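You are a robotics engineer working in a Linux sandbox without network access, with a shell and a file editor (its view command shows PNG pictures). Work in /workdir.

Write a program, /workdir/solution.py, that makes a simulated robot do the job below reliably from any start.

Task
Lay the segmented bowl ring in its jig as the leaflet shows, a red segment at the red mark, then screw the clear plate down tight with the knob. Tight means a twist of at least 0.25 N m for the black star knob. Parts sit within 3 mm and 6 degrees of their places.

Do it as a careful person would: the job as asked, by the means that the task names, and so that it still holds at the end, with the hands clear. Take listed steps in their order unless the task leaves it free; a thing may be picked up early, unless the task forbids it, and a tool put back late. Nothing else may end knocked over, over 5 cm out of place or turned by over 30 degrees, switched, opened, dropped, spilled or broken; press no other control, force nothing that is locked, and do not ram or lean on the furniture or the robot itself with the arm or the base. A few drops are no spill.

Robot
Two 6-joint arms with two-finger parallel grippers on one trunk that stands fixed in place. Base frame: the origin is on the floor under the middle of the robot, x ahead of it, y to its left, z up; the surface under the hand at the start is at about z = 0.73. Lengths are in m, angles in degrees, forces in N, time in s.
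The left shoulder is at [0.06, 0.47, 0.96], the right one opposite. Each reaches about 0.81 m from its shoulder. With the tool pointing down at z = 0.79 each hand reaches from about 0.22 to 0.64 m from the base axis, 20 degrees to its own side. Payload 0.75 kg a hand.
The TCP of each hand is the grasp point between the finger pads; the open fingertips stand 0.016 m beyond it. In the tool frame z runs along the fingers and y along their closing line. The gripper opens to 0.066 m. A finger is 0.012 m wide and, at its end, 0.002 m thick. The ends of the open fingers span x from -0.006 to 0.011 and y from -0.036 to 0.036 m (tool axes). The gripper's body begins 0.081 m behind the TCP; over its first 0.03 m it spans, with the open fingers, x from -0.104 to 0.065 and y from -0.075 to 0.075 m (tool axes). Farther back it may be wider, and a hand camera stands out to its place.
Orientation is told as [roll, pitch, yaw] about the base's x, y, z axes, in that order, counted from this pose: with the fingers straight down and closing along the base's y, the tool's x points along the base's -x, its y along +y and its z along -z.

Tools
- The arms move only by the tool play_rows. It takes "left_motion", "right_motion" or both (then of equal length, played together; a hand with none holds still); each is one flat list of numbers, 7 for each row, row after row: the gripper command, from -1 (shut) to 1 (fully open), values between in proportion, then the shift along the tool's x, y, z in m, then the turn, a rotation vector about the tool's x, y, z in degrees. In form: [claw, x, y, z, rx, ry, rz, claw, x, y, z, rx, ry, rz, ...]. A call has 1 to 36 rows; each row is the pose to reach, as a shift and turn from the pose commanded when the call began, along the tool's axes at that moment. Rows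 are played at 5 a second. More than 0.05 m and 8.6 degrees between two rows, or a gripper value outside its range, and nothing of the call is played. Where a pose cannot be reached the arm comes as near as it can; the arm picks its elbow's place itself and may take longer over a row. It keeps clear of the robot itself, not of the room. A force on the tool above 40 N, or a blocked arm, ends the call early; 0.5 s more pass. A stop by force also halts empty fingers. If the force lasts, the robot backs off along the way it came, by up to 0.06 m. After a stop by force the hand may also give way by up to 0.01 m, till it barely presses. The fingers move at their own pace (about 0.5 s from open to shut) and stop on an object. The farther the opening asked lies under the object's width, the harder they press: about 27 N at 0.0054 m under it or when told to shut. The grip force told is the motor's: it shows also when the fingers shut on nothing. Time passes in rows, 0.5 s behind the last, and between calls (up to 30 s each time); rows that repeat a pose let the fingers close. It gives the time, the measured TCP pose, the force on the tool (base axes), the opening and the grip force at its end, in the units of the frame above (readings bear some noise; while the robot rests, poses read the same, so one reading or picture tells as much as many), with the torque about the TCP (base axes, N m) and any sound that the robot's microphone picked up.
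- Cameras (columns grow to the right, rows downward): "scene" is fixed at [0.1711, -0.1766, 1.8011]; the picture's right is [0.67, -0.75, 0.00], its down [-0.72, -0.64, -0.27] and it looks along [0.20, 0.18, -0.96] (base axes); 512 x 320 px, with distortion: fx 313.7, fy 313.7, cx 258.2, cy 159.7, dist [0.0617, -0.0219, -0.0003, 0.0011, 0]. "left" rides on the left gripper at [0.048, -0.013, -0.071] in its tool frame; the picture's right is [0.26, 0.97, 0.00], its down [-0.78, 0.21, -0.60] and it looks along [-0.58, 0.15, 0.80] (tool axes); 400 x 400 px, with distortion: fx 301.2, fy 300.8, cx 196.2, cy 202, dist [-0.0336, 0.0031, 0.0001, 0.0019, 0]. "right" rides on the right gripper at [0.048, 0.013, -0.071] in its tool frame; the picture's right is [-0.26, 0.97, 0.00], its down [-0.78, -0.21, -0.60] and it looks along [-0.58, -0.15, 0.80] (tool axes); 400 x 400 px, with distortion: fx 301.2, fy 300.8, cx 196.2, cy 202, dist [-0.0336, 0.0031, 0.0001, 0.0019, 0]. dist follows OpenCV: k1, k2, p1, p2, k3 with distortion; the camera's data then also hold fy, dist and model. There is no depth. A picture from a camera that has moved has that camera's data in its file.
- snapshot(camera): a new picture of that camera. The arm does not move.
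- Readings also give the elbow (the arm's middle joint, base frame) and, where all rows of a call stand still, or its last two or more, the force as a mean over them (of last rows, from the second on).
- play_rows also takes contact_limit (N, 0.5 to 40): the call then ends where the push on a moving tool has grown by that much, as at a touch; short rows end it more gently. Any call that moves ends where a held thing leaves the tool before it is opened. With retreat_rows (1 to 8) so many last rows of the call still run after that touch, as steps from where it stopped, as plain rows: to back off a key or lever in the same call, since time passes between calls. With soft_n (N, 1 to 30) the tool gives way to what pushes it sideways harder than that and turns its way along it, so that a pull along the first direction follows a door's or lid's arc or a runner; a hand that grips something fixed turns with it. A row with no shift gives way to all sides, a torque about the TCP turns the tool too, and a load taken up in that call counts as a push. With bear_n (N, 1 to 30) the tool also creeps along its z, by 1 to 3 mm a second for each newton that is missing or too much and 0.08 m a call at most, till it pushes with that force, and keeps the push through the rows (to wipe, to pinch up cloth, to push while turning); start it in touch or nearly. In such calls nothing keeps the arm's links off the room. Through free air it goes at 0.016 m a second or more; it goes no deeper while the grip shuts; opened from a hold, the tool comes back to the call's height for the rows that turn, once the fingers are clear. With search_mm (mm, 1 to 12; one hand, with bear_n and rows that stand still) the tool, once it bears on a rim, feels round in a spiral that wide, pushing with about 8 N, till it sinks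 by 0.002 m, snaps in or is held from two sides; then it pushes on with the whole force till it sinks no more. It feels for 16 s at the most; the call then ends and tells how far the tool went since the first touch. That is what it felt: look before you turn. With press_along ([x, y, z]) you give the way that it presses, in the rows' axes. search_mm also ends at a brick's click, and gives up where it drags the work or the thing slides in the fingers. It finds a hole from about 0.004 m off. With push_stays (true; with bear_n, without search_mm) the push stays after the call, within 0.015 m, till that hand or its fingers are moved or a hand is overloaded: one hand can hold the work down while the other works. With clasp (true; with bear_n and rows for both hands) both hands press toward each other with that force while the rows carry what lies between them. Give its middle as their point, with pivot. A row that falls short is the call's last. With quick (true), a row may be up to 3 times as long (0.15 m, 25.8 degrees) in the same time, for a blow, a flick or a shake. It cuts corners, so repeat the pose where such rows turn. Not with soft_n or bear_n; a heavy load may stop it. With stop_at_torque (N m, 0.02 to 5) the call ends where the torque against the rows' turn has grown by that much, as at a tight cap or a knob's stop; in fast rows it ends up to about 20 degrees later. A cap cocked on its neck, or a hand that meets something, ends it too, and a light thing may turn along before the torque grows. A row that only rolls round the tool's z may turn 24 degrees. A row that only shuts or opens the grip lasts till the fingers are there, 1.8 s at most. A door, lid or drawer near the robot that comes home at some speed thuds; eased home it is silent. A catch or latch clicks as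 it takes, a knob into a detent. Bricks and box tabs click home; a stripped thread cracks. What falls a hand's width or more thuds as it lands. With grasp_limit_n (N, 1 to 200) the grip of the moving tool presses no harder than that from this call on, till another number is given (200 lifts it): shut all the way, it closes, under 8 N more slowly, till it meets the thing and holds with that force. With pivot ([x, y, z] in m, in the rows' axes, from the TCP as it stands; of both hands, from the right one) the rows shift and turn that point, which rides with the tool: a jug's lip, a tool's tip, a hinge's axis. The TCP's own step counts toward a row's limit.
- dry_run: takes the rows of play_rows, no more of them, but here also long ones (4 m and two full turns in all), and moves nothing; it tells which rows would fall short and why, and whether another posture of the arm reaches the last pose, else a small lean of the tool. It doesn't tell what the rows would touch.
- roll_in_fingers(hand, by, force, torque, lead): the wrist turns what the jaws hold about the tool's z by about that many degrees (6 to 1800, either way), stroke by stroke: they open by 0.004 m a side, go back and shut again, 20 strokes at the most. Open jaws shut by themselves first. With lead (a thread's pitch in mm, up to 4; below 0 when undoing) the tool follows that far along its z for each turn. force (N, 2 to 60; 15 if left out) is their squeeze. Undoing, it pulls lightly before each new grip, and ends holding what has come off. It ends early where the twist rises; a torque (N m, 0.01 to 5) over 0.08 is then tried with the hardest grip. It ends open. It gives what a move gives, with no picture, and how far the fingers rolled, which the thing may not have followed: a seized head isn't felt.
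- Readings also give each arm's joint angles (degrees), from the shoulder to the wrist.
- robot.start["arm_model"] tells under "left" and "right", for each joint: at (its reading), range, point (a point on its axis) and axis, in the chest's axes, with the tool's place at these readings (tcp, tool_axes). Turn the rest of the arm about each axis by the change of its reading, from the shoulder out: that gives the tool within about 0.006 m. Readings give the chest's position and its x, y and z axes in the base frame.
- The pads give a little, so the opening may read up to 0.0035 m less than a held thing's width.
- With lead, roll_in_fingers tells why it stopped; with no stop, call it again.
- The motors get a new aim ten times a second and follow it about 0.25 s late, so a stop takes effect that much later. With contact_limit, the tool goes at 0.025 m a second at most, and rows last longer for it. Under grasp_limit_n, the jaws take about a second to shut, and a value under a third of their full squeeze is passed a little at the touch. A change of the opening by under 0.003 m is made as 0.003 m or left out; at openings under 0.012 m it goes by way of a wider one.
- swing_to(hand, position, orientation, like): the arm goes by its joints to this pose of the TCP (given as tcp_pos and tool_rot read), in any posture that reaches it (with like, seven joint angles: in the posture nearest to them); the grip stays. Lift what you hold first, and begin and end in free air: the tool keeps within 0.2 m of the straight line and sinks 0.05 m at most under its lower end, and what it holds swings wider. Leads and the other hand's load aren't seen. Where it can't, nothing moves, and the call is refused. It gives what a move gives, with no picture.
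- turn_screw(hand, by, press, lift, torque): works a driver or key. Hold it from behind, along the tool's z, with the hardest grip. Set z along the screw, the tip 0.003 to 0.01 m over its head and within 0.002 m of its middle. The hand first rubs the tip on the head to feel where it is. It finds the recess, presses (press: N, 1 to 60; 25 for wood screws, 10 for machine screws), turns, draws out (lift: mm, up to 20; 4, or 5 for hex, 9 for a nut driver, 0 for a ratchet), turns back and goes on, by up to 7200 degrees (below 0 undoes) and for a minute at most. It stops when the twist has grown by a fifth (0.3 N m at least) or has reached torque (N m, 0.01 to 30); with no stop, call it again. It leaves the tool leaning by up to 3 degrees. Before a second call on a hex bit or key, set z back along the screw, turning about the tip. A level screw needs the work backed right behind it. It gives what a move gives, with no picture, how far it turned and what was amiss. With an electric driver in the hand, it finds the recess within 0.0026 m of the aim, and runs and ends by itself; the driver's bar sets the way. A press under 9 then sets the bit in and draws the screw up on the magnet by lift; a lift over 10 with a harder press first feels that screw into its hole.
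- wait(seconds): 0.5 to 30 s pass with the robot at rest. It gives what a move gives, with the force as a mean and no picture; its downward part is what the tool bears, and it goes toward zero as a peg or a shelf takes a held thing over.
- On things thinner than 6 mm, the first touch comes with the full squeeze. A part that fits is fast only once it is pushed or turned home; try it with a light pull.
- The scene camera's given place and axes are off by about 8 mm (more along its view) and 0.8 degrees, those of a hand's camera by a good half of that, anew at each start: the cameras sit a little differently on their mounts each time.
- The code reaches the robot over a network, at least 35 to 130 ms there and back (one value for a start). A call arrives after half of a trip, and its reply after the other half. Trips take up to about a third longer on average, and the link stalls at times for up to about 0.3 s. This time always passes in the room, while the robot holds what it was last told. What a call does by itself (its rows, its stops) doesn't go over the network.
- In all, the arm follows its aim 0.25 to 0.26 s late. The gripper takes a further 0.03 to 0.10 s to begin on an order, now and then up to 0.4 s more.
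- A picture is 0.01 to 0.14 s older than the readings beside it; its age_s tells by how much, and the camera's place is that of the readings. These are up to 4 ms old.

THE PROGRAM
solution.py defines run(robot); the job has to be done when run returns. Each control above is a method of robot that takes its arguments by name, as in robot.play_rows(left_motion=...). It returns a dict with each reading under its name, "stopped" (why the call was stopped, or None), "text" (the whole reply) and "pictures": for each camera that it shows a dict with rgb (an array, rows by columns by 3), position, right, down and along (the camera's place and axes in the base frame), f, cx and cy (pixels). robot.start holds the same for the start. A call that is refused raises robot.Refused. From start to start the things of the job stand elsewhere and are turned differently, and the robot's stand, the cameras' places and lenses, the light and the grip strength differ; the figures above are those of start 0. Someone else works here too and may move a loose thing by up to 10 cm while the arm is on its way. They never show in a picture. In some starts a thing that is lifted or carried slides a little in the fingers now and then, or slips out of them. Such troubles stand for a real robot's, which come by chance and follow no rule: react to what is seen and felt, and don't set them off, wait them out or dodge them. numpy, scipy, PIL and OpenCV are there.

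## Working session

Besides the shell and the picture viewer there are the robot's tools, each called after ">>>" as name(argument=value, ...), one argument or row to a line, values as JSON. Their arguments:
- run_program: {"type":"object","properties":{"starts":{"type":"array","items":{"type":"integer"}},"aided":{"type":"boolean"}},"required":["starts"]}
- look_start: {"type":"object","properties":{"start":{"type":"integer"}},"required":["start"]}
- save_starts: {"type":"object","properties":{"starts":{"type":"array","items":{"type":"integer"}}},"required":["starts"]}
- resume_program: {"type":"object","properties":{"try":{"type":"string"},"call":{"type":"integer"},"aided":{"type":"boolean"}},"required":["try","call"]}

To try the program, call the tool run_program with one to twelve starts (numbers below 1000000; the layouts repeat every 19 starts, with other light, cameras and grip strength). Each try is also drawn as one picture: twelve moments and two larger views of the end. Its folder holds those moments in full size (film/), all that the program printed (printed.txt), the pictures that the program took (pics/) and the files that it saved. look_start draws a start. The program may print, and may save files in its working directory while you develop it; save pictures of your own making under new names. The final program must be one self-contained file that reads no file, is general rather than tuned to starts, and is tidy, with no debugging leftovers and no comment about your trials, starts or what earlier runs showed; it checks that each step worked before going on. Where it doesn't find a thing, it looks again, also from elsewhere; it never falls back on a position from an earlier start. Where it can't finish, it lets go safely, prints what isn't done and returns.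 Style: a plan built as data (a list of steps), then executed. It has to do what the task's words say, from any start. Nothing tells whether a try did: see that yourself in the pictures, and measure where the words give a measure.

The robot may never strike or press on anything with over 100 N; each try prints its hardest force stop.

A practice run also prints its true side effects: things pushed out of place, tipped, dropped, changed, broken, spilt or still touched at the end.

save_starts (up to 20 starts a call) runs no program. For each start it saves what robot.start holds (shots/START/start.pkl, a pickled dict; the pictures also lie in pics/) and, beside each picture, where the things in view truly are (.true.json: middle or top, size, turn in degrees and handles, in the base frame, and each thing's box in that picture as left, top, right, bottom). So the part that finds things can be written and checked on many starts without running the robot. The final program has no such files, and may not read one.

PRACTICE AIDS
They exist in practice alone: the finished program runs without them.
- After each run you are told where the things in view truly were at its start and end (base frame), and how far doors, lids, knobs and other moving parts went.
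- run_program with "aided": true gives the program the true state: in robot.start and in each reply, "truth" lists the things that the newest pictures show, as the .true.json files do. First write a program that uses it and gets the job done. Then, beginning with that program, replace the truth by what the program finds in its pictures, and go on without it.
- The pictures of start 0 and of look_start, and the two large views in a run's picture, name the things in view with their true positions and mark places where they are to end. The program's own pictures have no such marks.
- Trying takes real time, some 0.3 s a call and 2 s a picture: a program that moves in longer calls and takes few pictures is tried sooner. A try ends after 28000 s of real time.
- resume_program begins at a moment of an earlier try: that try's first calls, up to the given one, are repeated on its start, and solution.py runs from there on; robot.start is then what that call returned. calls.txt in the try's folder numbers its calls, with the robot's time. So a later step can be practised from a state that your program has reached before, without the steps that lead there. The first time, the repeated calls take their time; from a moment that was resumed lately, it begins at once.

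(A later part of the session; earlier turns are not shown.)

```bash
cd /workdir && cat src/10*.py src/30*.py src/40*.py
```

```text
"""Lay the segmented ring in its jig and clamp it with the clear plate and the star knob.

All places are kept in the jig's frame: origin on the bench under the stud, z up, the red
mark on -x. Each arm is calibrated against the jig with its own camera. Poses are 4x4
matrices, lengths metres and angles radians.
"""
from dataclasses import dataclass, field
from functools import cache
from itertools import combinations, groupby, product

import cv2
import numpy as np
from scipy.ndimage import gaussian_filter1d, maximum_filter, maximum_filter1d, minimum_filter1d
from scipy.optimize import least_squares
from scipy.spatial import ConvexHull
from scipy.spatial.transform import Rotation

DEG = np.pi / 180
MM = 0.001
UP = np.array([0.0, 0.0, 1.0])

# The kit.
BENCH_Z = 0.73
BOARD_HALF, BOARD_TOP, RIM_TOP = 104.7 * MM, 15 * MM, 21 * MM
DISC, RIM_INNER, RIM_OUTER, CHAMFER = 48.5 * MM, 75.5 * MM, 85.1 * MM, 1.5 * MM
MARK = np.array([[-86.5, 0, 15], [-102, 10.5, 15], [-102, -10.5, 15]]) * MM
STUD_RADIUS, STUD_TOP = 4 * MM, 71.3 * MM
SEG_LONG, SEG_SHORT, SEG_WIDTH, SEG_HEIGHT = 39.7 * MM, 25.8 * MM, 26 * MM, 22 * MM
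RING_RADIUS, RING_TOP = (DISC + RIM_INNER) / 2, BOARD_TOP + SEG_HEIGHT
PLATE_RADIUS, SHEET, HUB_RADIUS, HUB_TOP = 76.5 * MM, 4 * MM, 19 * MM, 24 * MM
KNOB_RADIUS, KNOB_LOBE, KNOB_HEIGHT = 18.9 * MM, 1.85 * MM, 24 * MM
KNOB_START, KNOB_END, PITCH = STUD_TOP - 3.3 * MM, RING_TOP + HUB_TOP, 1.25 * MM
TIGHT = 0.45  # N m; the task asks for 0.25 at least


class Trouble(Exception):
    """A step did not work out."""


class Stopped(Trouble):
    """The robot ended a motion early."""


# ---------------------------------------------------------------- geometry

def pose(rotation=None, position=(0, 0, 0)):
    out = np.eye(4)
    if rotation is not None:
        out[:3, :3] = rotation
    out[:3, 3] = position
    return out


def shift(x, y, z):
    return pose(position=(x, y, z))


def turn(axis, angle):
    """Rotation about the x, y or z axis (0, 1 or 2)."""
    i, j = (axis + 1) % 3, (axis + 2) % 3
    out = np.eye(4)
    out[i, i] = out[j, j] = np.cos(angle)
    out[j, i] = np.sin(angle)
    out[i, j] = -out[j, i]
    return out


def inverse(frame):
    return pose(frame[:3, :3].T, -frame[:3, :3].T @ frame[:3, 3])


def carry(frame, points):
    return np.asarray(points) @ frame[:3, :3].T + frame[:3, 3]


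def nudged(frame, step):
    """The frame turned about its origin by step[:3] and shifted by step[3:], in outer axes."""
    return pose(cv2.Rodrigues(np.array(step[:3], float))[0] @ frame[:3, :3], frame[:3, 3] + step[3:])


def gap(target, frame):
    """The step that nudges frame onto target."""
    spin = Rotation.from_matrix(target[:3, :3] @ frame[:3, :3].T).as_rotvec()
    return np.r_[spin, target[:3, 3] - frame[:3, 3]]


def raised(frame, height):
    return shift(0, 0, height) @ frame


def heading(frame):
    return np.arctan2(frame[1, 0], frame[0, 0])


def wrap(angle, period=2 * np.pi):
    return (angle + period / 2) % period - period / 2


def unit(vectors):
    return vectors / (np.linalg.norm(vectors, axis=-1, keepdims=True) + 1e-12)


def spread(angle, length):
    """Covariance of a step, from its deviations in angle and in length (one or three each)."""
    return np.diag(np.r_[np.broadcast_to(angle, 3), np.broadcast_to(length, 3)] ** 2)


def polygon(apothem, z, sides=12):
    angles = (np.arange(sides) - 0.5) * 2 * np.pi / sides
    radius = apothem / np.cos(np.pi / sides)
    return np.c_[radius * np.cos(angles), radius * np.sin(angles), np.full(sides, z)]


def star(radius, lobe, z, count):
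    """Points round a circle, or round five lobes that stand out from it."""
    angles = np.arange(count) * 2 * np.pi / count
    radii = radius + lobe * np.cos(5 * angles)
    return np.c_[radii * np.cos(angles), radii * np.sin(angles), np.full(count, z)]


def along(lines, count, margin=0.12):
    """Points and unit tangents spread over straight lines, given as pairs of ends."""
    lines = np.asarray(lines, float).reshape(-1, 2, 3)
    share = np.linspace(margin, 1 - margin, count)[None, :, None]
    points = lines[:, :1] * (1 - share) + lines[:, 1:] * share
    return points.reshape(-1, 3), np.repeat(unit(lines[:, 1] - lines[:, 0]), count, axis=0)


def loop(corners):
    return np.stack([corners, np.roll(corners, -1, axis=0)], axis=1)


class Solid:
    """A convex body, for telling what is hidden and what would collide."""

    def __init__(self, corners, planes=None):
        self.corners = np.asarray(corners, float)
        self.planes = np.unique(ConvexHull(self.corners).equations.round(7), axis=0) if planes is None else planes

    def at(self, frame):
        normals = self.planes[:, :3] @ frame[:3, :3].T
        return Solid(carry(frame, self.corners), np.c_[normals, self.planes[:, 3] - normals @ frame[:3, 3]])

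    def distance(self, points):
        return (points @ self.planes[:, :3].T + self.planes[:, 3]).max(axis=-1)

    def hides(self, eye, points, margin):
        """Which lines of sight from eye to points pass through the body, grown by margin."""
        outside = self.planes[:, :3] @ eye + self.planes[:, 3] - margin
        rate = (points - eye) @ self.planes[:, :3].T
        crossing = -outside / np.where(abs(rate) < 1e-12, 1e-12, rate)
        enter = np.where(rate < 0, crossing, 0).max(axis=1)
        leave = np.where(rate >= 0, crossing, 1).min(axis=1)
        return np.maximum(enter, 0) < np.minimum(leave, 1)


def prism(apothem, low, high, sides=12):
    return Solid(np.r_[polygon(apothem, low, sides), polygon(apothem, high, sides)])


def block(xs, ys, zs):
    return Solid(np.array(list(product(xs, ys, zs))) * MM)


# A segment's frame is at its middle, with y toward its short face.
TRAPEZOID = np.array([[-SEG_LONG, -SEG_WIDTH], [SEG_LONG, -SEG_WIDTH],
                      [SEG_SHORT, SEG_WIDTH], [-SEG_SHORT, SEG_WIDTH]]) / 2
SEGMENT = Solid([[*corner, z * SEG_HEIGHT / 2] for z in (-1, 1) for corner in TRAPEZOID])
SEGMENT_FACES = [(3, 2, 1, 0), (4, 5, 6, 7), (0, 1, 5, 4), (1, 2, 6, 5), (2, 3, 7, 6), (3, 0, 4, 7)]
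BOARD = prism(BOARD_HALF, 0, BOARD_TOP, 4)
RIM = prism(RIM_OUTER, 0, RIM_TOP)
STUD = prism(STUD_RADIUS, RIM_TOP, STUD_TOP, 8)

# The frames of plate and knob are in the middle of their undersides; a lobe of the knob lies on x.
PLATE = [prism(PLATE_RADIUS, 0, SHEET, 24), prism(HUB_RADIUS, 0, HUB_TOP, 16)]
KNOB = [Solid(np.r_[star(KNOB_RADIUS, KNOB_LOBE, 0, 20), star(KNOB_RADIUS, KNOB_LOBE, KNOB_HEIGHT, 20)])]

# One finger in the tool's frame, with y counted outward from the face that grips.
FINGER = np.array([[-1.4, 0.2, 16.1], [8.1, 0.2, 16.1], [8.1, 2.2, 16.1], [-1.4, 2.2, 16.1],
                   [-24.6, 6.5, -46], [20.6, 6.5, -46], [20.6, 29.5, -46], [-24.6, 29.5, -46]]) * MM
KNUCKLE = block((-24, 21), (6.5, 29), (-62, -38)).corners
FINGERTIP = np.array([3.3, 0, 16]) * MM


def both_fingers(points, opening):
    return [(points + [0, opening / 2, 0]) * [1, side, 1] for side in (-1, 1)]


def slot_pose(slot):
    """Where the segment of a slot belongs; slots count from the red mark."""
    return turn(2, np.pi + slot * 30 * DEG) @ shift(RING_RADIUS, 0, BOARD_TOP + SEG_HEIGHT / 2) @ turn(2, np.pi / 2)


# ---------------------------------------------------------------- kinematics

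SHOULDERS = {"left": np.array([0.06, 0.47, 0.96]), "right": np.array([0.06, -0.47, 0.96])}
JOINT_SENSE = {"left": np.array([-1, 1, 1, -1, 1, -1]), "right": np.ones(6)}
UPPER_ARM, FOREARM, HAND = np.array([0.06, 0, 0.3]), 0.3, 0.2
JOINT_LOW = np.array([-170, -95, 24, -120, 14, -172]) * DEG
JOINT_HIGH = np.array([170, 68.5, 170, 120, 123, 172]) * DEG
SPARE = np.array([3, 1.2, 7, 20, 7, 2.5]) * DEG
DOWN = turn(1, np.pi)


def forward(side, q):
    """Tool pose in the base frame for six joint angles."""
    return (shift(*SHOULDERS[side]) @ turn(2, q[0]) @ turn(1, q[1]) @ shift(*UPPER_ARM) @ turn(1, q[2])
            @ shift(0, 0, FOREARM) @ turn(2, q[3]) @ turn(1, q[4]) @ turn(2, q[5]) @ shift(0, 0, HAND))


def backward(side, tool):
    """Joint angles, elbow up, for a tool pose in the base frame; stretched out where it is too far."""
    wrist = carry(tool, [0, 0, -HAND]) - SHOULDERS[side]
    upper, crank, span = np.linalg.norm(UPPER_ARM), np.arctan2(UPPER_ARM[0], UPPER_ARM[2]), np.linalg.norm(wrist)

    def corner(a, b, opposite):
        return np.arccos(np.clip((a * a + b * b - opposite * opposite) / (2 * a * b), -1, 1))

    swing = np.arctan2(wrist[1], wrist[0])
    shoulder = np.arctan2(np.hypot(*wrist[:2]), wrist[2]) - corner(upper, span, FOREARM) - crank
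    elbow = np.pi - corner(upper, FOREARM, span) + crank
    rest = (turn(2, swing) @ turn(1, shoulder + elbow)).T[:3, :3] @ tool[:3, :3]
    return np.array([swing, shoulder, elbow, np.arctan2(rest[1, 2], rest[0, 2]),
                     np.arccos(np.clip(rest[2, 2], -1, 1)), np.arctan2(rest[2, 1], -rest[2, 0])])


def within_limits(q, spare=0):
    return bool(((q >= JOINT_LOW - spare) & (q <= JOINT_HIGH + spare)).all())


def read_tool(side, reply):
    angles = Rotation.from_euler("xyz", reply[side + "_tool_rot"], degrees=True)
    return pose(angles.as_matrix(), reply[side + "_tcp_pos"]) @ DOWN


class Calibration:
    """Where an arm's tool and camera truly are in the jig's frame, given its joint readings.

    The unknowns are the jig's x, y, z and heading, the zero errors of joints 2 to 6 (that of
    joint 1 is part of the jig's pose) and the camera's error on its mount.
    """
    DOUBT = np.r_[0.05, 0.05, 5 * MM, 0.3, np.array([0.5, 0.5, 3.5, 2.5, 2.5]) * DEG, [0.5 * DEG] * 3, [5 * MM] * 3]
    SCATTER = spread(0.12 * DEG, 0.5 * MM)

    def __init__(self, side, mount, jig):
        self.side, self.told_mount = side, mount
        self.guess = np.r_[jig[:3, 3], heading(jig), np.zeros(11)]
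        self.sightings, self.fingers = [], []
        self.adopt(self.guess)

    def adopt(self, values):
        self.values = values
        self.jig = shift(*values[:3]) @ turn(2, values[3])
        self.zero = np.r_[0, values[4:9]]
        self.mount = nudged(self.told_mount, values[9:])

    def tool(self, q):
        return inverse(self.jig) @ forward(self.side, q + self.zero)

    def joints(self, tool):
        return backward(self.side, self.jig @ tool) - self.zero

    def add_sighting(self, q, fit, camera):
        """Take in a fit of the jig, made with the camera assumed at camera."""
        seen = inverse(fit.frame) @ camera
        lever = np.eye(6)
        lever[3:, :3] = np.cross(seen[:3, 3], np.eye(3))
        self.sightings.append((q, seen, self.whitener(lever @ fit.covariance @ lever.T + self.SCATTER)))

    def add_fingers(self, fit):
        """Take in a fit of the fingers, made in the tool's frame with the camera as told."""
        self.fingers.append((fit.frame, self.whitener(fit.covariance + spread(0.3 * DEG, 0.3 * MM))))

    @staticmethod
    def whitener(covariance):
        return np.linalg.inv(np.linalg.cholesky(covariance))

    def solve(self):
        def misses(values):
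            self.adopt(values)
            parts = [weight @ gap(seen, self.tool(q) @ self.mount) for q, seen, weight in self.sightings]
            parts += [weight @ gap(seen, self.told_mount @ inverse(self.mount)) for seen, weight in self.fingers]
            return np.concatenate(parts + [(values - self.guess) / self.DOUBT])

        result = least_squares(misses, self.values, loss="soft_l1", f_scale=2.0, x_scale=self.DOUBT, max_nfev=12)
        self.adopt(result.x)



# ---------------------------------------------------------------- the bench

STOCK = {"red": 3, "dark": 3, "pale": 6, "plate": 1, "knob": 1}


@dataclass(eq=False)
class Thing:
    """A part of the kit: loose on the bench, in a hand, or fitted in the jig."""
    kind: str
    model: Model
    frame: np.ndarray
    state: str = "loose"
    failures: list = field(default_factory=list)

    @property
    def solids(self):
        return [solid.at(self.frame) for solid in self.model.shape]

    @property
    def place(self):
        return self.frame[:3, 3]


class Bench:
    """What is known of the bench: the parts on it, where it is bare, and how high things stand."""
    CELL, CORNER, SHAPE = 2 * MM, np.array([-0.7, -0.9]), (600, 900)
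    LEAFLET_SLOPE, LEAFLET_HEIGHT = 1.45, 0.28

    def __init__(self):
        self.things = []
        self.grid = np.moveaxis(np.indices(self.SHAPE), 0, -1) * self.CELL + self.CORNER
        self.bare = np.zeros(self.SHAPE, bool)

    @classmethod
    def cells(cls, points):
        index = np.clip(np.round((points[..., :2] - cls.CORNER) / cls.CELL), 0, np.array(cls.SHAPE) - 1).astype(int)
        return index[..., 0], index[..., 1]

    def loose(self, kind=None):
        return [thing for thing in self.things if thing.state == "loose" and kind in (None, thing.kind)]

    def missing(self):
        kinds = [thing.kind for thing in self.things]
        return [kind for kind, count in STOCK.items() if kinds.count(kind) < count]

    def solids(self, *left_out):
        return [solid for thing in self.things if thing.state != "held" and thing not in left_out
                for solid in thing.solids]

    def blockers(self, *left_out):
        """What hides the view; the plate's sheet does not."""
        return [thing.solids[-1] for thing in self.things if thing.state != "held" and thing not in left_out]

    def fitted(self, kind):
        return [thing for thing in self.things if thing.state == "fitted" and thing.kind == kind]

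    def mark_bare(self, view):
        points = np.dstack([self.grid, np.zeros(self.SHAPE)])
        bare = like_bench(view, cv2.blur(view.sample(view.project(points)), (3, 3)))
        bare &= view.shows(points) & (np.linalg.norm(points - view.eye, axis=-1) < 1.6 * view.eye[2])
        self.bare |= cv2.morphologyEx(bare.astype(np.uint8), cv2.MORPH_OPEN, np.ones((7, 7))) > 0

    def take_stock(self, view, centre, half, models):
        """Bring the loose parts up to date from a picture. Returns those that it shows."""
        clearance, shown = self.terrain(0, *self.loose()), []
        found = [(*item, model) for model in models for item in find_parts(
            view, centre, half, model, 0, [BOARD], [thing.frame for thing in self.loose() if thing.model is model])]
        for fit, kind, model in sorted(found, key=lambda item: -item[0].share):
            place = fit.frame[:3, 3]
            if clearance(place[None]) < -8 * MM or any(np.linalg.norm(place - thing.place) < 22 * MM for thing in shown):
                continue
            thing = next((thing for thing in self.loose(kind) if np.linalg.norm(place - thing.place) < 22 * MM), None)
            if thing is None:
                thing = Thing(kind, model, fit.frame)
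                self.things.append(thing)
            thing.model, thing.frame = model, fit.frame
            shown.append(thing)
            self.bare |= np.linalg.norm(self.grid - place[:2], axis=-1) < model.radius + 8 * MM
        for thing in self.loose():
            colour = view.colour(within(carry(thing.frame, thing.model.top), 0.3, 0.7))
            replaced = any(np.linalg.norm(other.place - thing.place) < 22 * MM for other in shown)
            if thing not in shown and (replaced or colour is not None and like_bench(view, colour)):
                self.things.remove(thing)
        return shown

    def free_spots(self, near, radius, *left_out):
        """Places on bare bench with room for a thing of that radius, the nearest first."""
        room = cv2.distanceTransform(self.bare.astype(np.uint8), cv2.DIST_L2, 5) * self.CELL
        spots = np.r_[[near[:2]], self.grid[::12, ::12].reshape(-1, 2)]
        clearance = self.terrain(radius + 18 * MM, *left_out)
        spots = [spot for spot in spots[room[self.cells(spots)] > radius + 4 * MM] if clearance(np.r_[spot, 0][None]) == 0]
        return sorted(spots, key=lambda spot: np.linalg.norm(spot - near[:2]))

    def leaflet(self):
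        """Heights behind the last bare bench, where the leaflet leans back."""
        x, y = self.grid[:, 0, 0], self.grid[0, :, 1]
        foot = minimum_filter1d(np.where(self.bare, x[:, None], 0.07).max(axis=0), 31)
        foot = np.maximum(foot, np.where(abs(y) < BOARD_HALF + 0.04, BOARD_HALF, 0.07))
        return np.clip((x[:, None] - foot) * self.LEAFLET_SLOPE, 0, self.LEAFLET_HEIGHT) * (abs(y) < 0.36)

    def terrain(self, margin, *left_out, floor=0.0):
        """A function that tells how far points stay above everything, all grown sideways by margin."""
        heights = np.zeros(self.SHAPE, np.float32)
        for solid in sorted([BOARD, RIM, STUD, *self.solids(*left_out)], key=lambda solid: solid.corners[:, 2].max()):
            corners = np.stack(self.cells(solid.corners)[::-1], -1).astype(np.int32)
            cv2.fillConvexPoly(heights, cv2.convexHull(corners), float(solid.corners[:, 2].max()))
        size = 2 * round(margin / self.CELL) + 1
        heights = cv2.dilate(np.maximum(heights, self.leaflet()).clip(floor), cv2.getStructuringElement(cv2.MORPH_ELLIPSE, (size, size)))
        return lambda points: (points[:, 2] - heights[self.cells(points)]).min()
```

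```bash
cd /workdir && cat src/20*.py
```

```text
# ---------------------------------------------------------------- pictures

def camera_pose(picture):
    axes = np.array([picture["right"], picture["down"], picture["along"]], float).T
    return pose(Rotation.from_matrix(axes).as_matrix(), picture["position"])


class View:
    """A picture with its lens, its camera's pose and the fingers that stand in it."""

    def __init__(self, picture, frame, bench_hue=None):
        self.picture, self.rgb = picture, np.asarray(picture["rgb"], np.float32)
        self.focal = np.array([picture["f"], picture.get("fy", picture["f"])])
        self.middle = np.array([picture["cx"], picture["cy"]])
        self.lens = np.array(picture.get("dist", np.zeros(5)), float)
        self.frame, self.bench_hue = frame, bench_hue
        self.covered = np.zeros(self.rgb.shape[:2], np.uint8)

    @property
    def eye(self):
        return self.frame[:3, 3]

    def project(self, points):
        local = (np.asarray(points) - self.eye) @ self.frame[:3, :3]
        depth = np.maximum(local[..., 2], 2 * MM)
        x, y = local[..., 0] / depth, local[..., 1] / depth
        k1, k2, p1, p2, k3 = self.lens
        r2 = np.minimum(x * x + y * y, 1.5)
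        radial = 1 + r2 * (k1 + r2 * (k2 + r2 * k3))
        return np.stack([x * radial + 2 * p1 * x * y + p2 * (r2 + 2 * x * x),
                         y * radial + 2 * p2 * x * y + p1 * (r2 + 2 * y * y)], -1) * self.focal + self.middle

    def outline(self, corners):
        """The pixels that a convex body covers."""
        mask = np.zeros_like(self.covered)
        pixels = np.clip(self.project(corners), -5000, 5000)
        cv2.fillConvexPoly(mask, cv2.convexHull(np.round(pixels).astype(np.int32)), 1)
        return mask

    def cover_fingers(self, tool, opening, margin):
        for corners in both_fingers(FINGER, opening) + both_fingers(KNUCKLE, opening):
            self.covered |= self.outline(carry(tool, corners))
        self.covered = cv2.dilate(self.covered, cv2.getStructuringElement(cv2.MORPH_ELLIPSE, (2 * margin + 1,) * 2))

    def shows(self, points, blockers=()):
        """Which points lie in the picture and behind neither a finger nor a blocker."""
        pixels = np.round(self.project(points)).astype(int)
        limit = np.array(self.covered.shape[::-1]) - 4
        seen = ((pixels >= 3) & (pixels <= limit)).all(axis=-1) & ((points - self.eye) @ self.frame[:3, 2] > 0.02)
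        pixels = np.clip(pixels, 0, limit)
        seen &= self.covered[pixels[..., 1], pixels[..., 0]] == 0
        for solid in blockers:
            seen &= ~solid.hides(self.eye, points, 0.7 * MM)
        return seen

    def sample(self, pixels):
        pixels = np.clip(pixels, -10, 5000).astype(np.float32)
        return cv2.remap(self.rgb, pixels[..., 0], pixels[..., 1], cv2.INTER_LINEAR, borderMode=cv2.BORDER_REPLICATE)

    def colour(self, points, blockers=()):
        """Median colour at those of the points that show, or None."""
        points = points[self.shows(points, blockers)]
        return np.median(self.sample(self.project(points)[None])[0], axis=0) if len(points) >= 4 else None

    def from_above(self, centre, half, z, step):
        """The picture laid on a level plane: grid points, their colours, and which of them show."""
        ticks = np.arange(-half, half + step / 2, step)
        grid = np.stack(np.broadcast_arrays(centre[0] + ticks[:, None], centre[1] + ticks, z), -1)
        return grid, self.sample(self.project(grid)), self.shows(grid)


def warmth(colour):
    return np.log((colour[..., 0] + 4) / (colour[..., 1] + 4))


def contrast(slope, colour):
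    """Strength of a colour step: against the local brightness, with changes of hue counted extra."""
    hue = slope - colour * (slope.sum(-1, keepdims=True) / (colour.sum(-1, keepdims=True) + 1))
    return (np.linalg.norm(slope, axis=-1) + 2 * np.linalg.norm(hue, axis=-1)) / (colour.mean(-1) + 30)


def find_edges(view, points, tangents, falls, reach):
    """Look across each projected edge point for a colour step.

    falls gives for each point the colour weights that drop toward the edge's right hand side,
    seen along its tangent; zeros accept any step. Returns pixels, normals and which were found.
    """
    pixels = view.project(points)
    lengthwise = unit(view.project(points + tangents * 0.2 * MM) - pixels)
    normals = np.c_[-lengthwise[:, 1], lengthwise[:, 0]]
    offsets = np.arange(-reach - 2.5, reach + 2.6, 0.5)
    line = pixels[:, None] + normals[:, None] * offsets[:, None]
    profile = sum(view.sample(line + lengthwise[:, None] * k) for k in (-2, -1, 0, 1, 2)) / 5
    slope = gaussian_filter1d(profile, 1.7, axis=1, order=1, mode="nearest") * 4
    signed = -2 * np.einsum("nsc,nc->ns", slope, falls) / (profile.mean(axis=(1, 2))[:, None] + 30)
    level = gaussian_filter1d(profile, 6, axis=1, mode="nearest")
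    strength = np.where(falls.any(axis=1)[:, None], signed, contrast(slope, level))[:, 4:-4]
    offsets = offsets[4:-4]
    peaks = (strength[:, 1:-1] >= strength[:, :-2]) & (strength[:, 1:-1] > strength[:, 2:]) & (strength[:, 1:-1] > 0.11)
    merit = np.sqrt(np.maximum(strength[:, 1:-1], 0)) * np.exp(-0.5 * (offsets[1:-1] / reach) ** 2) * peaks
    best = merit.argmax(axis=1) + 1
    before, top, after = (strength[np.arange(len(points)), best + k] for k in (-1, 0, 1))
    fine = np.clip(0.5 * (before - after) / np.minimum(before - 2 * top + after, -1e-9), -1, 1)
    return pixels + normals * (offsets[best] + 0.5 * fine)[:, None], normals, peaks.any(axis=1)


@dataclass
class Fit:
    frame: np.ndarray
    covariance: np.ndarray
    hits: int
    share: float


def fit_body(view, edges_of, guess, prior, reaches, blockers=()):
    """Pose of a known body from its edges in a picture, starting from a guess with covariance prior.

    edges_of(eye) gives points, tangents and falls, all in the body's frame.
    """
    frame, stiffness = guess, np.linalg.inv(prior)
    for reach in reaches:
        local, tangents, falls = edges_of(carry(inverse(frame), view.eye))
        seen = view.shows(carry(frame, local), blockers)
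        if seen.sum() < 8:
            return Fit(guess, prior, 0, 0.0)
        pixels, normals, found = find_edges(view, carry(frame, local[seen]), tangents[seen] @ frame[:3, :3].T,
                                            falls[seen], reach)
        local, pixels, normals = local[seen][found], pixels[found], normals[found]
        for scale in (reach / 2, reach / 3, reach / 4, reach / 4):
            points = carry(frame, local)
            projected = view.project(points)
            misses = ((pixels - projected) * normals).sum(axis=1)
            rates = np.stack([((view.project(points + axis * 1e-5) - projected) * normals).sum(axis=1) / 1e-5
                              for axis in np.eye(3)], axis=1)
            jacobian = np.c_[np.cross(points - frame[:3, 3], rates), rates]
            weights = 1 / (1 + (misses / scale) ** 2) ** 2 / (2 * scale) ** 2
            information = jacobian.T * weights @ jacobian + stiffness
            pull = jacobian.T @ (weights * misses) + stiffness @ gap(guess, frame)
            frame = nudged(frame, np.linalg.solve(information, pull))
    hits = int((abs(misses) < max(0.9, 0.55 * MM * view.focal[0] / np.linalg.norm(frame[:3, 3] - view.eye))).sum())
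    return Fit(frame, np.linalg.inv(information), hits, hits / seen.sum())


def edge_set(*groups):
    """Join (points, tangents, fall) groups."""
    return (np.concatenate([g[0] for g in groups]), np.concatenate([g[1] for g in groups]),
            np.concatenate([np.tile(np.array(g[2], float), (len(g[0]), 1)) for g in groups]))


ANY, RED, GREEN, BLUE = (0, 0, 0), (1, 0, 0), (0, 1, 0), (0, 0, 1)


def jig_edges(eye):
    disc, tangents = along(loop(polygon(DISC, RIM_TOP - CHAMFER)), 6)
    sight = eye - disc
    far = (sight * np.cross(tangents, UP)).sum(axis=1) < -0.8 * sight[:, 2]
    disc[far] = along(loop(polygon(DISC - CHAMFER, RIM_TOP)), 6)[0][far]
    return edge_set((*along(loop(polygon(RIM_OUTER, RIM_TOP + 0.2 * MM)), 10), BLUE),
                    (*along(loop(polygon(BOARD_HALF, BOARD_TOP, 4)), 40, 0.03), RED),
                    (disc, tangents, BLUE), (*along(loop(MARK[::-1]), 4, 0.25), GREEN))


def facing(corners, faces, eye):
    return [face for face in faces
            if unit(np.cross(corners[face[1]] - corners[face[0]], corners[face[2]] - corners[face[1]]))
            @ unit(eye - corners[face[0]]) > 0.08]


def segment_edges(eye):
    pairs = {tuple(sorted(pair)) for face in facing(SEGMENT.corners, SEGMENT_FACES, eye) for pair in loop(face)}
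    return edge_set((*along(SEGMENT.corners[np.array(sorted(pairs))], 13), ANY))


def curve(corners):
    return along(loop(corners), 1, 0.5)


def plate_edges(eye):
    return edge_set((*curve(star(HUB_RADIUS - 0.7 * MM, 0, HUB_TOP, 72)), ANY),
                    (*curve(star(4.6 * MM, 0, HUB_TOP, 20)[::-1]), GREEN))


def knob_edges(eye):
    """The outline of the head's top: past its bevel on the near side, at the bevel's ridge on the far side."""
    points, tangents = curve(star(KNOB_RADIUS, KNOB_LOBE, KNOB_HEIGHT - 1.5 * MM, 80))
    sight = eye - points
    far = (sight * np.cross(tangents, UP)).sum(axis=1) < -0.8 * sight[:, 2]
    points[far] = curve(star(KNOB_RADIUS - 1.2 * MM, KNOB_LOBE, KNOB_HEIGHT, 80))[0][far]
    return edge_set((points, tangents, ANY))


def finger_edges(opening):
    """The outline of the open fingers against whatever lies behind them."""
    def edges_of(eye):
        groups = []
        for corners, order in zip(both_fingers(FINGER, opening), (1, -1)):
            faces = [face[::order] for face in SEGMENT_FACES]
            pairs = {tuple(pair) for face in facing(corners, faces, eye) for pair in loop(face)}
            for a, b in sorted(pair for pair in pairs if pair[::-1] not in pairs and min(pair) < 4):
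                groups.append((*along(corners[[b, a]], 5 if max(a, b) < 4 else 30, 0.05), GREEN))
        return edge_set(*groups)
    return edges_of


# ---------------------------------------------------------------- finding things

def spot_jig(view, centre, half, z):
    """Rough pose of the jig from its white disc and rim and its red mark, with a score; z is the bench's height."""
    step = 2 * MM
    grid, colours, seen = view.from_above(centre, half, z + RIM_TOP, step)
    light = np.log(cv2.GaussianBlur(colours, (0, 0), 0.6) + 4)
    blueness = np.clip(2 * light[..., 2] - light[..., 0] - light[..., 1], -2, 2)
    radius = np.hypot(*np.mgrid[-51:52, -51:52]) * step

    def ring_mean(image, inner, outer):
        ring = ((radius >= inner) & (radius < outer)).astype(np.float32)
        total, count = (cv2.filter2D(part.astype(np.float32), -1, ring, borderType=cv2.BORDER_CONSTANT)
                        for part in (image * seen, seen))
        return np.where(count > 0.35 * ring.sum(), total / np.maximum(count, 1), np.nan)

    bands = [(0.015, DISC), (DISC + 0.004, RIM_INNER - 0.002), (RIM_INNER + 0.002, RIM_OUTER + 0.001), (0.09, 0.102)]
    disc, channel, rim, board = (ring_mean(blueness + 0.5 * light[..., 2], *band) for band in bands)
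    score = np.nan_to_num(np.minimum(disc, rim) - np.maximum(channel, board), nan=-1)
    peak = np.unravel_index(score.argmax(), score.shape)
    offsets = grid[..., :2] - grid[peak][:2]
    redness = cv2.GaussianBlur(warmth(colours) * seen * (colours[..., 0] > 60), (0, 0), 1.5)
    redness *= abs(np.linalg.norm(offsets, axis=-1) - 0.097) < 0.01
    mark = np.unravel_index(redness.argmax(), redness.shape)
    frame = shift(*grid[peak][:2], z) @ turn(2, np.arctan2(-offsets[mark][1], -offsets[mark][0]))
    return frame, score[peak], redness[mark] > 0.55


def hue(colour):
    light = np.log(colour + 4)
    return light[..., ::2] - light[..., 1:2]


def bench_hue(view):
    """The bench's hue in a picture that shows much of it: that of the greenest share."""
    smooth = cv2.blur(view.rgb, (7, 7))
    colours = smooth[(view.covered == 0) & (smooth[..., 1] > 35)]
    return np.median(hue(colours[warmth(colours) <= np.percentile(warmth(colours), 25)]), axis=0)


def like_bench(view, colours):
    return (np.linalg.norm(hue(colours) - view.bench_hue, axis=-1) < 0.09) & (colours[..., 1] > 25)


def within(outline, *shares):
    """Points on copies of an outline that are scaled about its middle."""
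    middle, points = outline.mean(axis=0), along(loop(outline), max(16 // len(outline), 1))[0]
    return np.concatenate([middle + (points - middle) * share for share in shares])


def tell_segment(view, top, blockers):
    """'red', 'dark' or 'pale' by the colour within the outline top, or None if that is no wood."""
    inside = view.colour(within(top, 0.3, 0.7), blockers)
    if inside is None:
        return None
    red, blue = hue(inside) - view.bench_hue
    if red < 0.18 or red - blue < 0.3:
        return None
    return "red" if red + blue > 0.66 else "dark" if red + blue > 0.26 else "pale"


def tell_plate(view, top, blockers):
    hole, steel = view.colour(within(top, 0.08, 0.15), blockers), view.colour(within(top, 0.5, 0.8), blockers)
    plain = hole is not None and steel is not None and warmth(steel) - view.bench_hue[0] < 0.45
    return "plate" if plain and hole[1] < 0.7 * steel[1] else None


def tell_knob(view, top, blockers):
    inside, around = view.colour(within(top, 0.3, 0.7), blockers), view.colour(within(top, 1.5, 1.9), blockers)
    plain = inside is not None and around is not None and 0.05 < warmth(inside) - view.bench_hue[0] < 0.42
    return "knob" if plain and inside[1] < 1.1 * around[1] else None


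@dataclass(eq=False)
class Model:
    """A kind of part as it rests on a level surface: its pose over the origin, and how it shows."""
    shape: list
    rest: np.ndarray
    top: np.ndarray
    period: float
    edges_of: object
    tell: object

    @property
    def radius(self):
        return max(np.linalg.norm(solid.corners[:, :2], axis=1).max() for solid in self.shape)


def resting_segment(rest):
    corners = carry(rest, SEGMENT.corners)
    top = max(SEGMENT_FACES, key=lambda face: corners[list(face), 2].mean())
    return Model([SEGMENT], raised(rest, -corners[:, 2].min()), SEGMENT.corners[list(top)], 360 * DEG, segment_edges, tell_segment)


UPRIGHT = resting_segment(np.eye(4))
FLAT_PLATE = Model(PLATE, np.eye(4), star(HUB_RADIUS - 0.7 * MM, 0, HUB_TOP, 16), DEG, plate_edges, tell_plate)
STANDING_KNOB = Model(KNOB, np.eye(4), star(KNOB_RADIUS, KNOB_LOBE, KNOB_HEIGHT - MM, 20), 72 * DEG, knob_edges, tell_knob)


def match_outline(view, centre, half, outline, period):
    """Places and headings where a level outline shows best, as (score, x, y, heading)."""
    step = 1.25 * MM
    grid, colours, seen = view.from_above(centre, half, outline[:, 2].mean(), step)
    colours = cv2.GaussianBlur(colours, (0, 0), 0.8)
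    level = cv2.GaussianBlur(colours, (0, 0), 2)
    slopes = np.gradient(colours, axis=(0, 1))
    inner = cv2.erode(seen.astype(np.uint8), np.ones((3, 3))) > 0
    sharp = [np.minimum(contrast(slopes[0] * np.cos(a) + slopes[1] * np.sin(a), level), 3) for a in np.arange(24) * 7.5 * DEG]
    sharp = [cv2.dilate(np.where(inner, np.clip((sharp[k] - sharp[k - 12]) / 0.2, 0, 1), 0.3).astype(np.float32),
                        np.ones((2, 2))) for k in range(24)]
    best, best_heading = np.zeros((2, *seen.shape), np.float32)
    for angle in np.arange(0, period - 1e-6, 7.5 * DEG):
        points, tangents = along(loop(carry(turn(2, angle), outline)), 20 // len(outline), 0.12 if len(outline) < 8 else 0.5)
        across = np.round(np.arctan2(-tangents[:, 0], tangents[:, 1]) / (7.5 * DEG)).astype(int) % 24
        votes = np.array([np.roll(sharp[k], -np.round(p[:2] / step).astype(int), (0, 1)) for p, k in zip(points, across)])
        sides = votes.reshape(4, -1, *seen.shape).mean(axis=1)
        score = 0.7 * sides.mean(axis=0) + 0.3 * sides.min(axis=0)
        best_heading[score > best] = angle
        best = np.maximum(best, score)
    best += 0.02 * cv2.GaussianBlur(best, (0, 0), 1.5)
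    peaks = np.argwhere((best == maximum_filter(best, 9)) & (best > 0.45) & seen)
    return sorted(((best[i, j], *grid[i, j, :2], best_heading[i, j]) for i, j in peaks), reverse=True)


def find_parts(view, centre, half, model, floor=0.0, blockers=(), hints=()):
    """Parts that rest as in model at the height floor, as (fit, kind); hints are poses to try first."""
    rest = raised(model.rest, floor)
    prior = spread((0.5 * DEG, 0.5 * DEG, 10 * DEG), (4 * MM, 4 * MM, 1.5 * MM))
    matches = match_outline(view, centre, half, carry(rest, model.top), model.period)[:40]
    places = [(*hint[:2, 3], heading(hint @ inverse(rest))) for hint in hints] + [match[1:] for match in matches]
    found = []
    for (x, y, angle), doubt in product(places, (3 * MM, 5 * MM)):
        guess = shift(x, y, 0) @ turn(2, angle) @ rest
        known = any(fit.share > 0.85 and np.linalg.norm(gap(fit.frame, guess)[3:]) < 12 * MM for fit, _ in found)
        if not known and model.tell(view, carry(guess, model.top), blockers):
            scale = view.focal[0] / np.linalg.norm(guess[:3, 3] - view.eye)
            fit = fit_body(view, model.edges_of, guess, prior,
                           np.maximum(np.array([doubt, 2.4 * MM, 1.6 * MM]) * scale, (4, 3, 2)), blockers)
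            kind = model.tell(view, carry(fit.frame, model.top), blockers)
            if kind and fit.hits >= 38 and fit.share > 0.7:
                found.append((fit, kind))
    return found
```

```bash
cd /workdir && cat src/60*.py dev/logger.py dev/resume.py dev/ed.py build.sh
```

```text
# ---------------------------------------------------------------- choosing grasps

REGRASP_COST = 3.0


@dataclass(eq=False)
class Grasp:
    """The tool's pose in a thing's frame, the thing's width there, and how wide the fingers come."""
    tool: np.ndarray
    width: float
    opening: float
    cost: float


def lean_cost(lean):
    """The tool leans toward the side away from its camera when lean is positive; that keeps the view."""
    return (lean / (25 * DEG if lean > 0 else 15 * DEG)) ** 2


def leaning(lean, depth, ahead=0.0):
    """The tool's pose with its fingertips' lower corner at the height depth, closing along y."""
    return shift(-ahead, 0, depth + 5 * MM * abs(np.sin(lean))) @ turn(1, lean) @ DOWN @ shift(*-FINGERTIP)


def segment_grasps(depth, opening, cost):
    """Across the parallel faces, with the tool leaning along them."""
    return [Grasp(turn(2, yaw) @ leaning(lean, depth, 8 * MM * lean / (40 * DEG)), SEG_WIDTH - MM, opening, cost + lean_cost(lean))
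            for yaw, lean in product((0, np.pi), np.arange(-25, 41, 5) * DEG)]


def end_grasps(depth, cost):
    """Across a segment's slanted ends; good enough to move it to a better place."""
    return [Grasp(turn(2, yaw) @ leaning(lean, depth), 34.5 * MM, 48 * MM, cost + lean_cost(lean))
            for yaw, lean in product((np.pi / 2, -np.pi / 2), np.arange(-25, 36, 5) * DEG)]


def round_grasps(depth, step, opening, cost):
    """Across the plate's hub or the knob's head."""
    return [Grasp(turn(2, np.pi / 2 + yaw) @ leaning(lean, depth), 37 * MM, opening, cost + 3 * lean_cost(lean))
            for yaw, lean in product(np.arange(0, 360, step) * DEG, np.arange(-20, 36, 5) * DEG)]


LAYING_GRASPS = segment_grasps(-2 * MM, 40 * MM, 0) + segment_grasps(-2 * MM, 33 * MM, 0.8)
GRASPS = {UPRIGHT: LAYING_GRASPS + segment_grasps(5.6 * MM, 33 * MM, 3) + end_grasps(-3 * MM, 4) + end_grasps(5.6 * MM, 7),
          FLAT_PLATE: round_grasps(7.5 * MM, 20, 56 * MM, 0),
          STANDING_KNOB: round_grasps(11 * MM, 36, 56 * MM, 0) + round_grasps(16.6 * MM, 36, 48 * MM, 3)}


def aligned(frame, like, period):
    """The frame of a thing that repeats every period, turned to be nearest to like."""
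    angle = heading(like) - heading(frame)
    return frame @ turn(2, angle - wrap(angle, period)) if period < np.pi else frame


def can_grasp(arm, frame, grasp, clearance):
    tool = frame @ grasp.tool
    return arm.reaches(tool) and clearance(carry(tool, hand_points(grasp.opening))) > 1.2 * MM


def can_take(arm, thing, grasp, clearance):
    """As can_grasp, but not in a way that has failed twice on this thing."""
    alike = [arm is other and np.linalg.norm(gap(grasp.tool, tried.tool)[:3]) < 12 * DEG for other, tried in thing.failures]
    return grasp in GRASPS[thing.model] and sum(alike) < 2 and can_grasp(arm, thing.frame, grasp, clearance)


def direct_pick(bench, things, wanted, dearest):
    """The cheapest (arm, thing, grasp) that takes one of things in one of the wanted ways, or None."""
    clearances = {thing: bench.terrain(2 * MM, thing) for thing in things}
    return next(((arm, thing, grasp) for (cost, arm, grasp), thing in product(wanted, things)
                 if cost <= dearest and can_take(arm, thing, grasp, clearances[thing])), None)


def staging(bench, things, arms, wanted):
    """(arm, thing, grasp, frame) that sets one of things down where it can be taken in a wanted way, or None."""
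    best = [way for way in wanted if way[0] <= wanted[0][0] + 0.7][:6]
    plans = []
    for thing in things:
        near, wide = bench.terrain(2 * MM, thing), bench.terrain(10 * MM, thing)
        takes = sorted(((arm, grasp) for arm, grasp in product(arms, GRASPS[thing.model])
                        if can_take(arm, thing, grasp, near)), key=lambda take: take[1].cost)
        for spot in bench.free_spots(thing.place, thing.model.radius, thing) if takes else []:
            frames = [shift(*spot, 0) @ turn(2, yaw) @ thing.model.rest for yaw in np.arange(0, 360, 20) * DEG]
            frames = [frame for frame in frames if any(
                all(can_grasp(arm, frame @ slack, grasp, wide) for slack in SLACK) for _, arm, grasp in best)]
            plan = next(((arm, thing, grasp, frame) for (arm, grasp), frame in product(takes, frames)
                         if can_grasp(arm, frame, grasp, wide)), None)
            if plan:
                plans.append((plan[2].cost + 3 * np.linalg.norm(spot - thing.place[:2]), plan))
                break
    return min(plans, key=lambda plan: plan[0])[1] if plans else None


def set_aside(bench, arm):
    """A free place near the hand where it can stand the thing that it holds."""
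    model, clearance = arm.thing.model, bench.terrain(10 * MM)
    grasp = Grasp(inverse(arm.in_hand), arm.opening, round(arm.opening + 14 * MM, 3), 0)
    yaws = sorted(np.arange(-180, 180, 20) * DEG, key=abs) + heading(arm.tool @ arm.in_hand @ inverse(model.rest))
    for spot, yaw in product(bench.free_spots(arm.tool[:3, 3], model.radius), yaws):
        frame = shift(*spot, 0) @ turn(2, yaw) @ model.rest
        if can_grasp(arm, frame, grasp, clearance):
            return frame
    raise Trouble(f"there is no place to put the {arm.thing.kind} part down")


SLACK = [np.eye(4), shift(5 * MM, 5 * MM, 0) @ turn(2, 5 * DEG), shift(-5 * MM, -5 * MM, 0) @ turn(2, -5 * DEG),
         shift(5 * MM, -5 * MM, 0), shift(-5 * MM, 5 * MM, 0)]


def seat(slot, tilt, skew):
    """Pose of a segment in its slot, tilted toward the stud about its inner bottom edge and skewed along the ring."""
    edge = shift(0, SEG_WIDTH / 2, -SEG_HEIGHT / 2)
    return (slot_pose(slot) @ edge @ shift(0, -4 * MM * np.tan(tilt), 0) @ turn(0, -tilt) @ inverse(edge)
            @ turn(1, skew))


def entry_offset(slot, tilt):
    """How far outward a segment comes down; one that goes between two others is then wedged inward."""
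    return -slot_pose(slot)[:3, 1] * (6 * MM + 13 * MM * np.tan(tilt)) * (slot % 2)


def seating(arm, tool, slot, clearance, skews=(0,), spare=0):
    """(tilt, tool pose) that comes nearest to laying a segment flat with the tool so placed on it, or None."""
    points = hand_points(SEG_WIDTH + 11 * MM)
    points = points[points[:, 2] < -8 * MM]
    for tilt, skew in sorted(product(np.arange(0, 23, 2) * DEG, skews), key=lambda way: way[0] + 3 * abs(way[1])):
        target = seat(slot, tilt, skew) @ tool
        if (arm.reaches(target, spare) and arm.reaches(shift(*entry_offset(slot, tilt) / 2) @ target, spare)
                and clearance(carry(target, points)) > 1.5 * MM):
            return tilt, target
    return None


def ways_to_lay(bench, arms, slot):
    """(cost, arm, grasp) for each way to bring a segment into a slot, the cheapest first."""
    ways, clearance = [], bench.terrain(4 * MM)
    for arm, grasp in product(arms, LAYING_GRASPS):
        found = seating(arm, grasp.tool, slot, clearance)
        if found:
            tilt, target = found
            stretch = max(arm.cal.joints(target)[1] - 62 * DEG, 0) / (8 * DEG)
            ways.append((grasp.cost * (1.5 if slot % 2 else 1) + tilt / (2.5 * DEG) + stretch, arm, grasp))
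    return sorted(ways, key=lambda way: way[0])


def on_stud(height, yaw):
    return shift(0, 0, height) @ turn(2, yaw)


def sweep(arm, tool, height, spare):
    """The longest clockwise run of headings through which an arm can turn a thing on the stud."""
    yaws = np.arange(0, -720, -4) * DEG
    reached = np.tile([arm.reaches(on_stud(height, yaw) @ tool, spare) for yaw in yaws[:90]], 2)
    run = max((list(run) for fine, run in groupby(range(180), reached.__getitem__) if fine), key=len, default=[])
    surplus = max(len(run) - 55, 0) // 2
    return yaws[run[surplus:len(run) - surplus]]


def ways_to_centre(arms, model, height):
    """(cost, arm, grasp) for each way to bring the plate or the knob onto the stud, the cheapest first."""
    leans = {grasp.cost: grasp for grasp in GRASPS[model]}
    fine = {(arm, cost) for arm, cost in product(arms, leans) if len(sweep(arm, leans[cost].tool, height, -SPARE)) > 8}
    ways = [(grasp.cost, arm, grasp) for arm, grasp in product(arms, GRASPS[model]) if (arm, grasp.cost) in fine]
    return sorted(ways, key=lambda way: way[0])


def way_to_screw(arms):
    """(arm, tool's pose on the knob, headings of a stroke): long strokes with little lean."""
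    ways = []
    for arm, lean in product(arms, np.arange(-35, 36, 5) * DEG):
        tool = leaning(lean, 11 * MM, FINGERTIP[0])
        yaws = sweep(arm, tool, KNOB_END, -SPARE)
        if len(yaws) > 8:
            ways.append((np.ptp(yaws) - 5 * abs(lean), arm, tool, yaws))
    if not ways:
        raise Trouble("no arm can turn the knob")
    return max(ways, key=lambda way: way[0])[1:]


# ================= DEV LOGGER =================
import pickle as _pk, sys as _sys, traceback as _tb, time as _time
LOG=[]; _N=[0]; _T=[0.]
def _who(k=2,n=4):
    f=_sys._getframe(k); o=[]
    while f and len(o)<n:
        if not f.f_code.co_name.startswith(('_','<')): o.append(f.f_code.co_name)
        f=f.f_back
    return '<'.join(o)
def note(kind,**k): LOG.append(dict(kind=kind,n=_N[0],t=_T[0],**k))
class _Proxy:
    def __init__(s,r): s._r=r; s.start=r.start; s.Refused=r.Refused
    def __getattr__(s,name):
        def _call(**k):
            r=getattr(s._r,name)(**k); _N[0]+=1; _T[0]=r.get('t',_T[0])
            d={a:b for a,b in r.items() if a not in('pictures','text','truth')}
            d['pictures']={c:{a:b for a,b in p.items() if a!='rgb'} for c,p in r.get('pictures',{}).items()}
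            if name=='snapshot': d['truth']=r.get('truth')
            note('call',name=name,args=k,r=d,who=_who(2,6)); return r
        return _call
_look0=Arm.look
def _look(s):
    v=_look0(s); v.n=_N[0]
    note('look',arm=s.side,who=_who(),frame=v.frame,tool=s.tool,q=s.q,opening=s.opening,hue=s.bench_hue,cal=s.cal.values.copy(),mount=s.cal.mount,pic=LOG[-1]['r']['pictures'][s.side],truth=LOG[-1]['r']['truth'],
         things=[(t.kind,t.frame.copy(),t.state) for t in s.bench.things],in_hand=s.in_hand if s.thing else None)
    return v
Arm.look=_look
_follow0=Arm.follow
def _follow(s,path,*a,**k):
    q0=s.q; r='exc'
    try: r=_follow0(s,path,*a,**k)
    finally: note('follow',arm=s.side,who=_who(),q0=q0,goal=path[-1],q=s.q,command=s.command,lag=s.lag.copy(),stop=r,miss=gap(s.tool@shift(*FINGERTIP),s.cal.tool(path[-1])@shift(*FINGERTIP)),tool=s.tool)
    return r
Arm.follow=_follow
_fit0=fit_body
def fit_body(view,edges_of,guess,prior,reaches,blockers=()):
    f=_fit0(view,edges_of,guess,prior,reaches,blockers); w=_who()
    if not w.startswith('find_') or f.share>0.5:
        note('fit',who=w,view=getattr(view,'n',0),vframe=view.frame,body=getattr(edges_of,'__qualname__','').split('.')[0],guess=guess,prior=prior,reaches=reaches,frame=f.frame,cov=f.covariance,hits=f.hits,share=f.share,pts=(lambda X:view.project(X[view.shows(X,blockers)]).astype(np.float32))(carry(f.frame,edges_of(carry(inverse(f.frame),view.eye))[0])))
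    return f
_print0=print
def print(*a,**k):
    note('print',text=' '.join(map(str,a))); _print0(f'[{_N[0]}]',*a,**k)
def debug(*a): note('print',text=' '.join(map(str,a)))
import io as _io, zlib as _zl
def _shared():
    d={k:v for k,v in globals().items() if isinstance(v,(type,Model)) and getattr(v,'__module__',None) in (Job.__module__,None) and not k.startswith('_')}
    return d
class _Pk(_pk.Pickler):
    def persistent_id(s,o):
        if isinstance(o,_Proxy): return 'robot'
        if isinstance(o,Grasp): return 'grasp'
        if isinstance(o,(type,Model)): return next((k for k,v in _shared().items() if v is o),None)
def _dump(job):
    b=_io.BytesIO(); grid=job.bench.grid; job.bench.grid=None
    try: _Pk(b,2).dump(job.__dict__)
    finally: job.bench.grid=grid
    return _zl.compress(b.getvalue())
def _restore(job,data,robot):
    class U(_pk.Unpickler):
        def persistent_load(s,k): return robot if k=='robot' else LAYING_GRASPS[0] if k=='grasp' else globals()[k]
    job.__dict__.update(U(_io.BytesIO(_zl.decompress(data))).load()); job.bench.grid=Bench().grid
_attempt0=Job.attempt
def _attempt(s,action,*a):
    try: note('step',name=action.__name__,args=a,state=_dump(s))
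    except Exception as e: _print0('no checkpoint',e)
    return _attempt0(s,action,*a)
Job.attempt=_attempt
if 'RESUME' in globals():
    Job.__init__=lambda s,robot:_restore(s,RESUME[0],robot)
    PLAN=PLAN[next(i for i,p in enumerate(PLAN) if (p[1].__name__,tuple(p[2:]))==RESUME[1]):]; _N[0]=RESUME[2]
_run0=run
def run(robot):
    np.set_printoptions(suppress=True,linewidth=200,precision=2); t0=_time.process_time()
    try: _run0(_Proxy(robot))
    except Exception: _print0(_tb.format_exc()[-1200:])
    finally:
        _print0('calls',_N[0],'t',_T[0],'cpu',round(_time.process_time()-t0))
        _pk.dump(dict(start={a:b for a,b in robot.start.items() if a!='pictures'},log=LOG),open('log.pkl','wb'))
# resume.py RUN step-substring [as-step-name] : writes dev/state.py ; then ./build.sh dev/state.py
import sys,pickle,glob,subprocess
d=sorted(glob.glob(f'/workdir/runs/{sys.argv[1]}*'))[-1]; L=pickle.load(open(d+'/log.pkl','rb'))
e=[e for e in L['log'] if e['kind']=='step' and sys.argv[2] in f"{e['name']}{e['args']}"][0]
name=(sys.argv[3],()) if len(sys.argv)>3 and sys.argv[3]!='-' else (e['name'],e['args'])
open('/workdir/dev/state.py','w').write(f"\nRESUME=({e['state']!r},{name!r},{e['n']})\n")
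subprocess.run(['/workdir/build.sh',*sys.argv[4:],'dev/state.py']); print(d.split('/')[-1],'call',e['n'])
import os
os.chdir('/workdir')
F={'geo':'src/10_geometry.py','vis':'src/20_vision.py','kin':'src/30_kinematics.py','bench':'src/40_bench.py','arm':'src/50_arm.py','plan':'src/60_planning.py','job':'src/70_job.py'}
def sub(path, old, new, count=1):
    path=F.get(path,path); s=open(path).read(); assert s.count(old)>=1, (path, old[:60]); open(path,'w').write(s.replace(old,new,count))
def between(path, a, b, new):
    path=F.get(path,path); s=open(path).read(); i=s.index(a); j=s.index(b,i) if b else len(s); open(path,'w').write(s[:i]+new+s[j:])
#!/bin/bash
# usage: build.sh [final | extra dev files...]
cd /workdir
if [ "$1" = final ]; then cat src/*.py > solution.py; else cat src/*.py "$@" dev/logger.py > solution.py; fi
python3 -c "import ast;ast.parse(open('solution.py').read())" && wc -l solution.py
```

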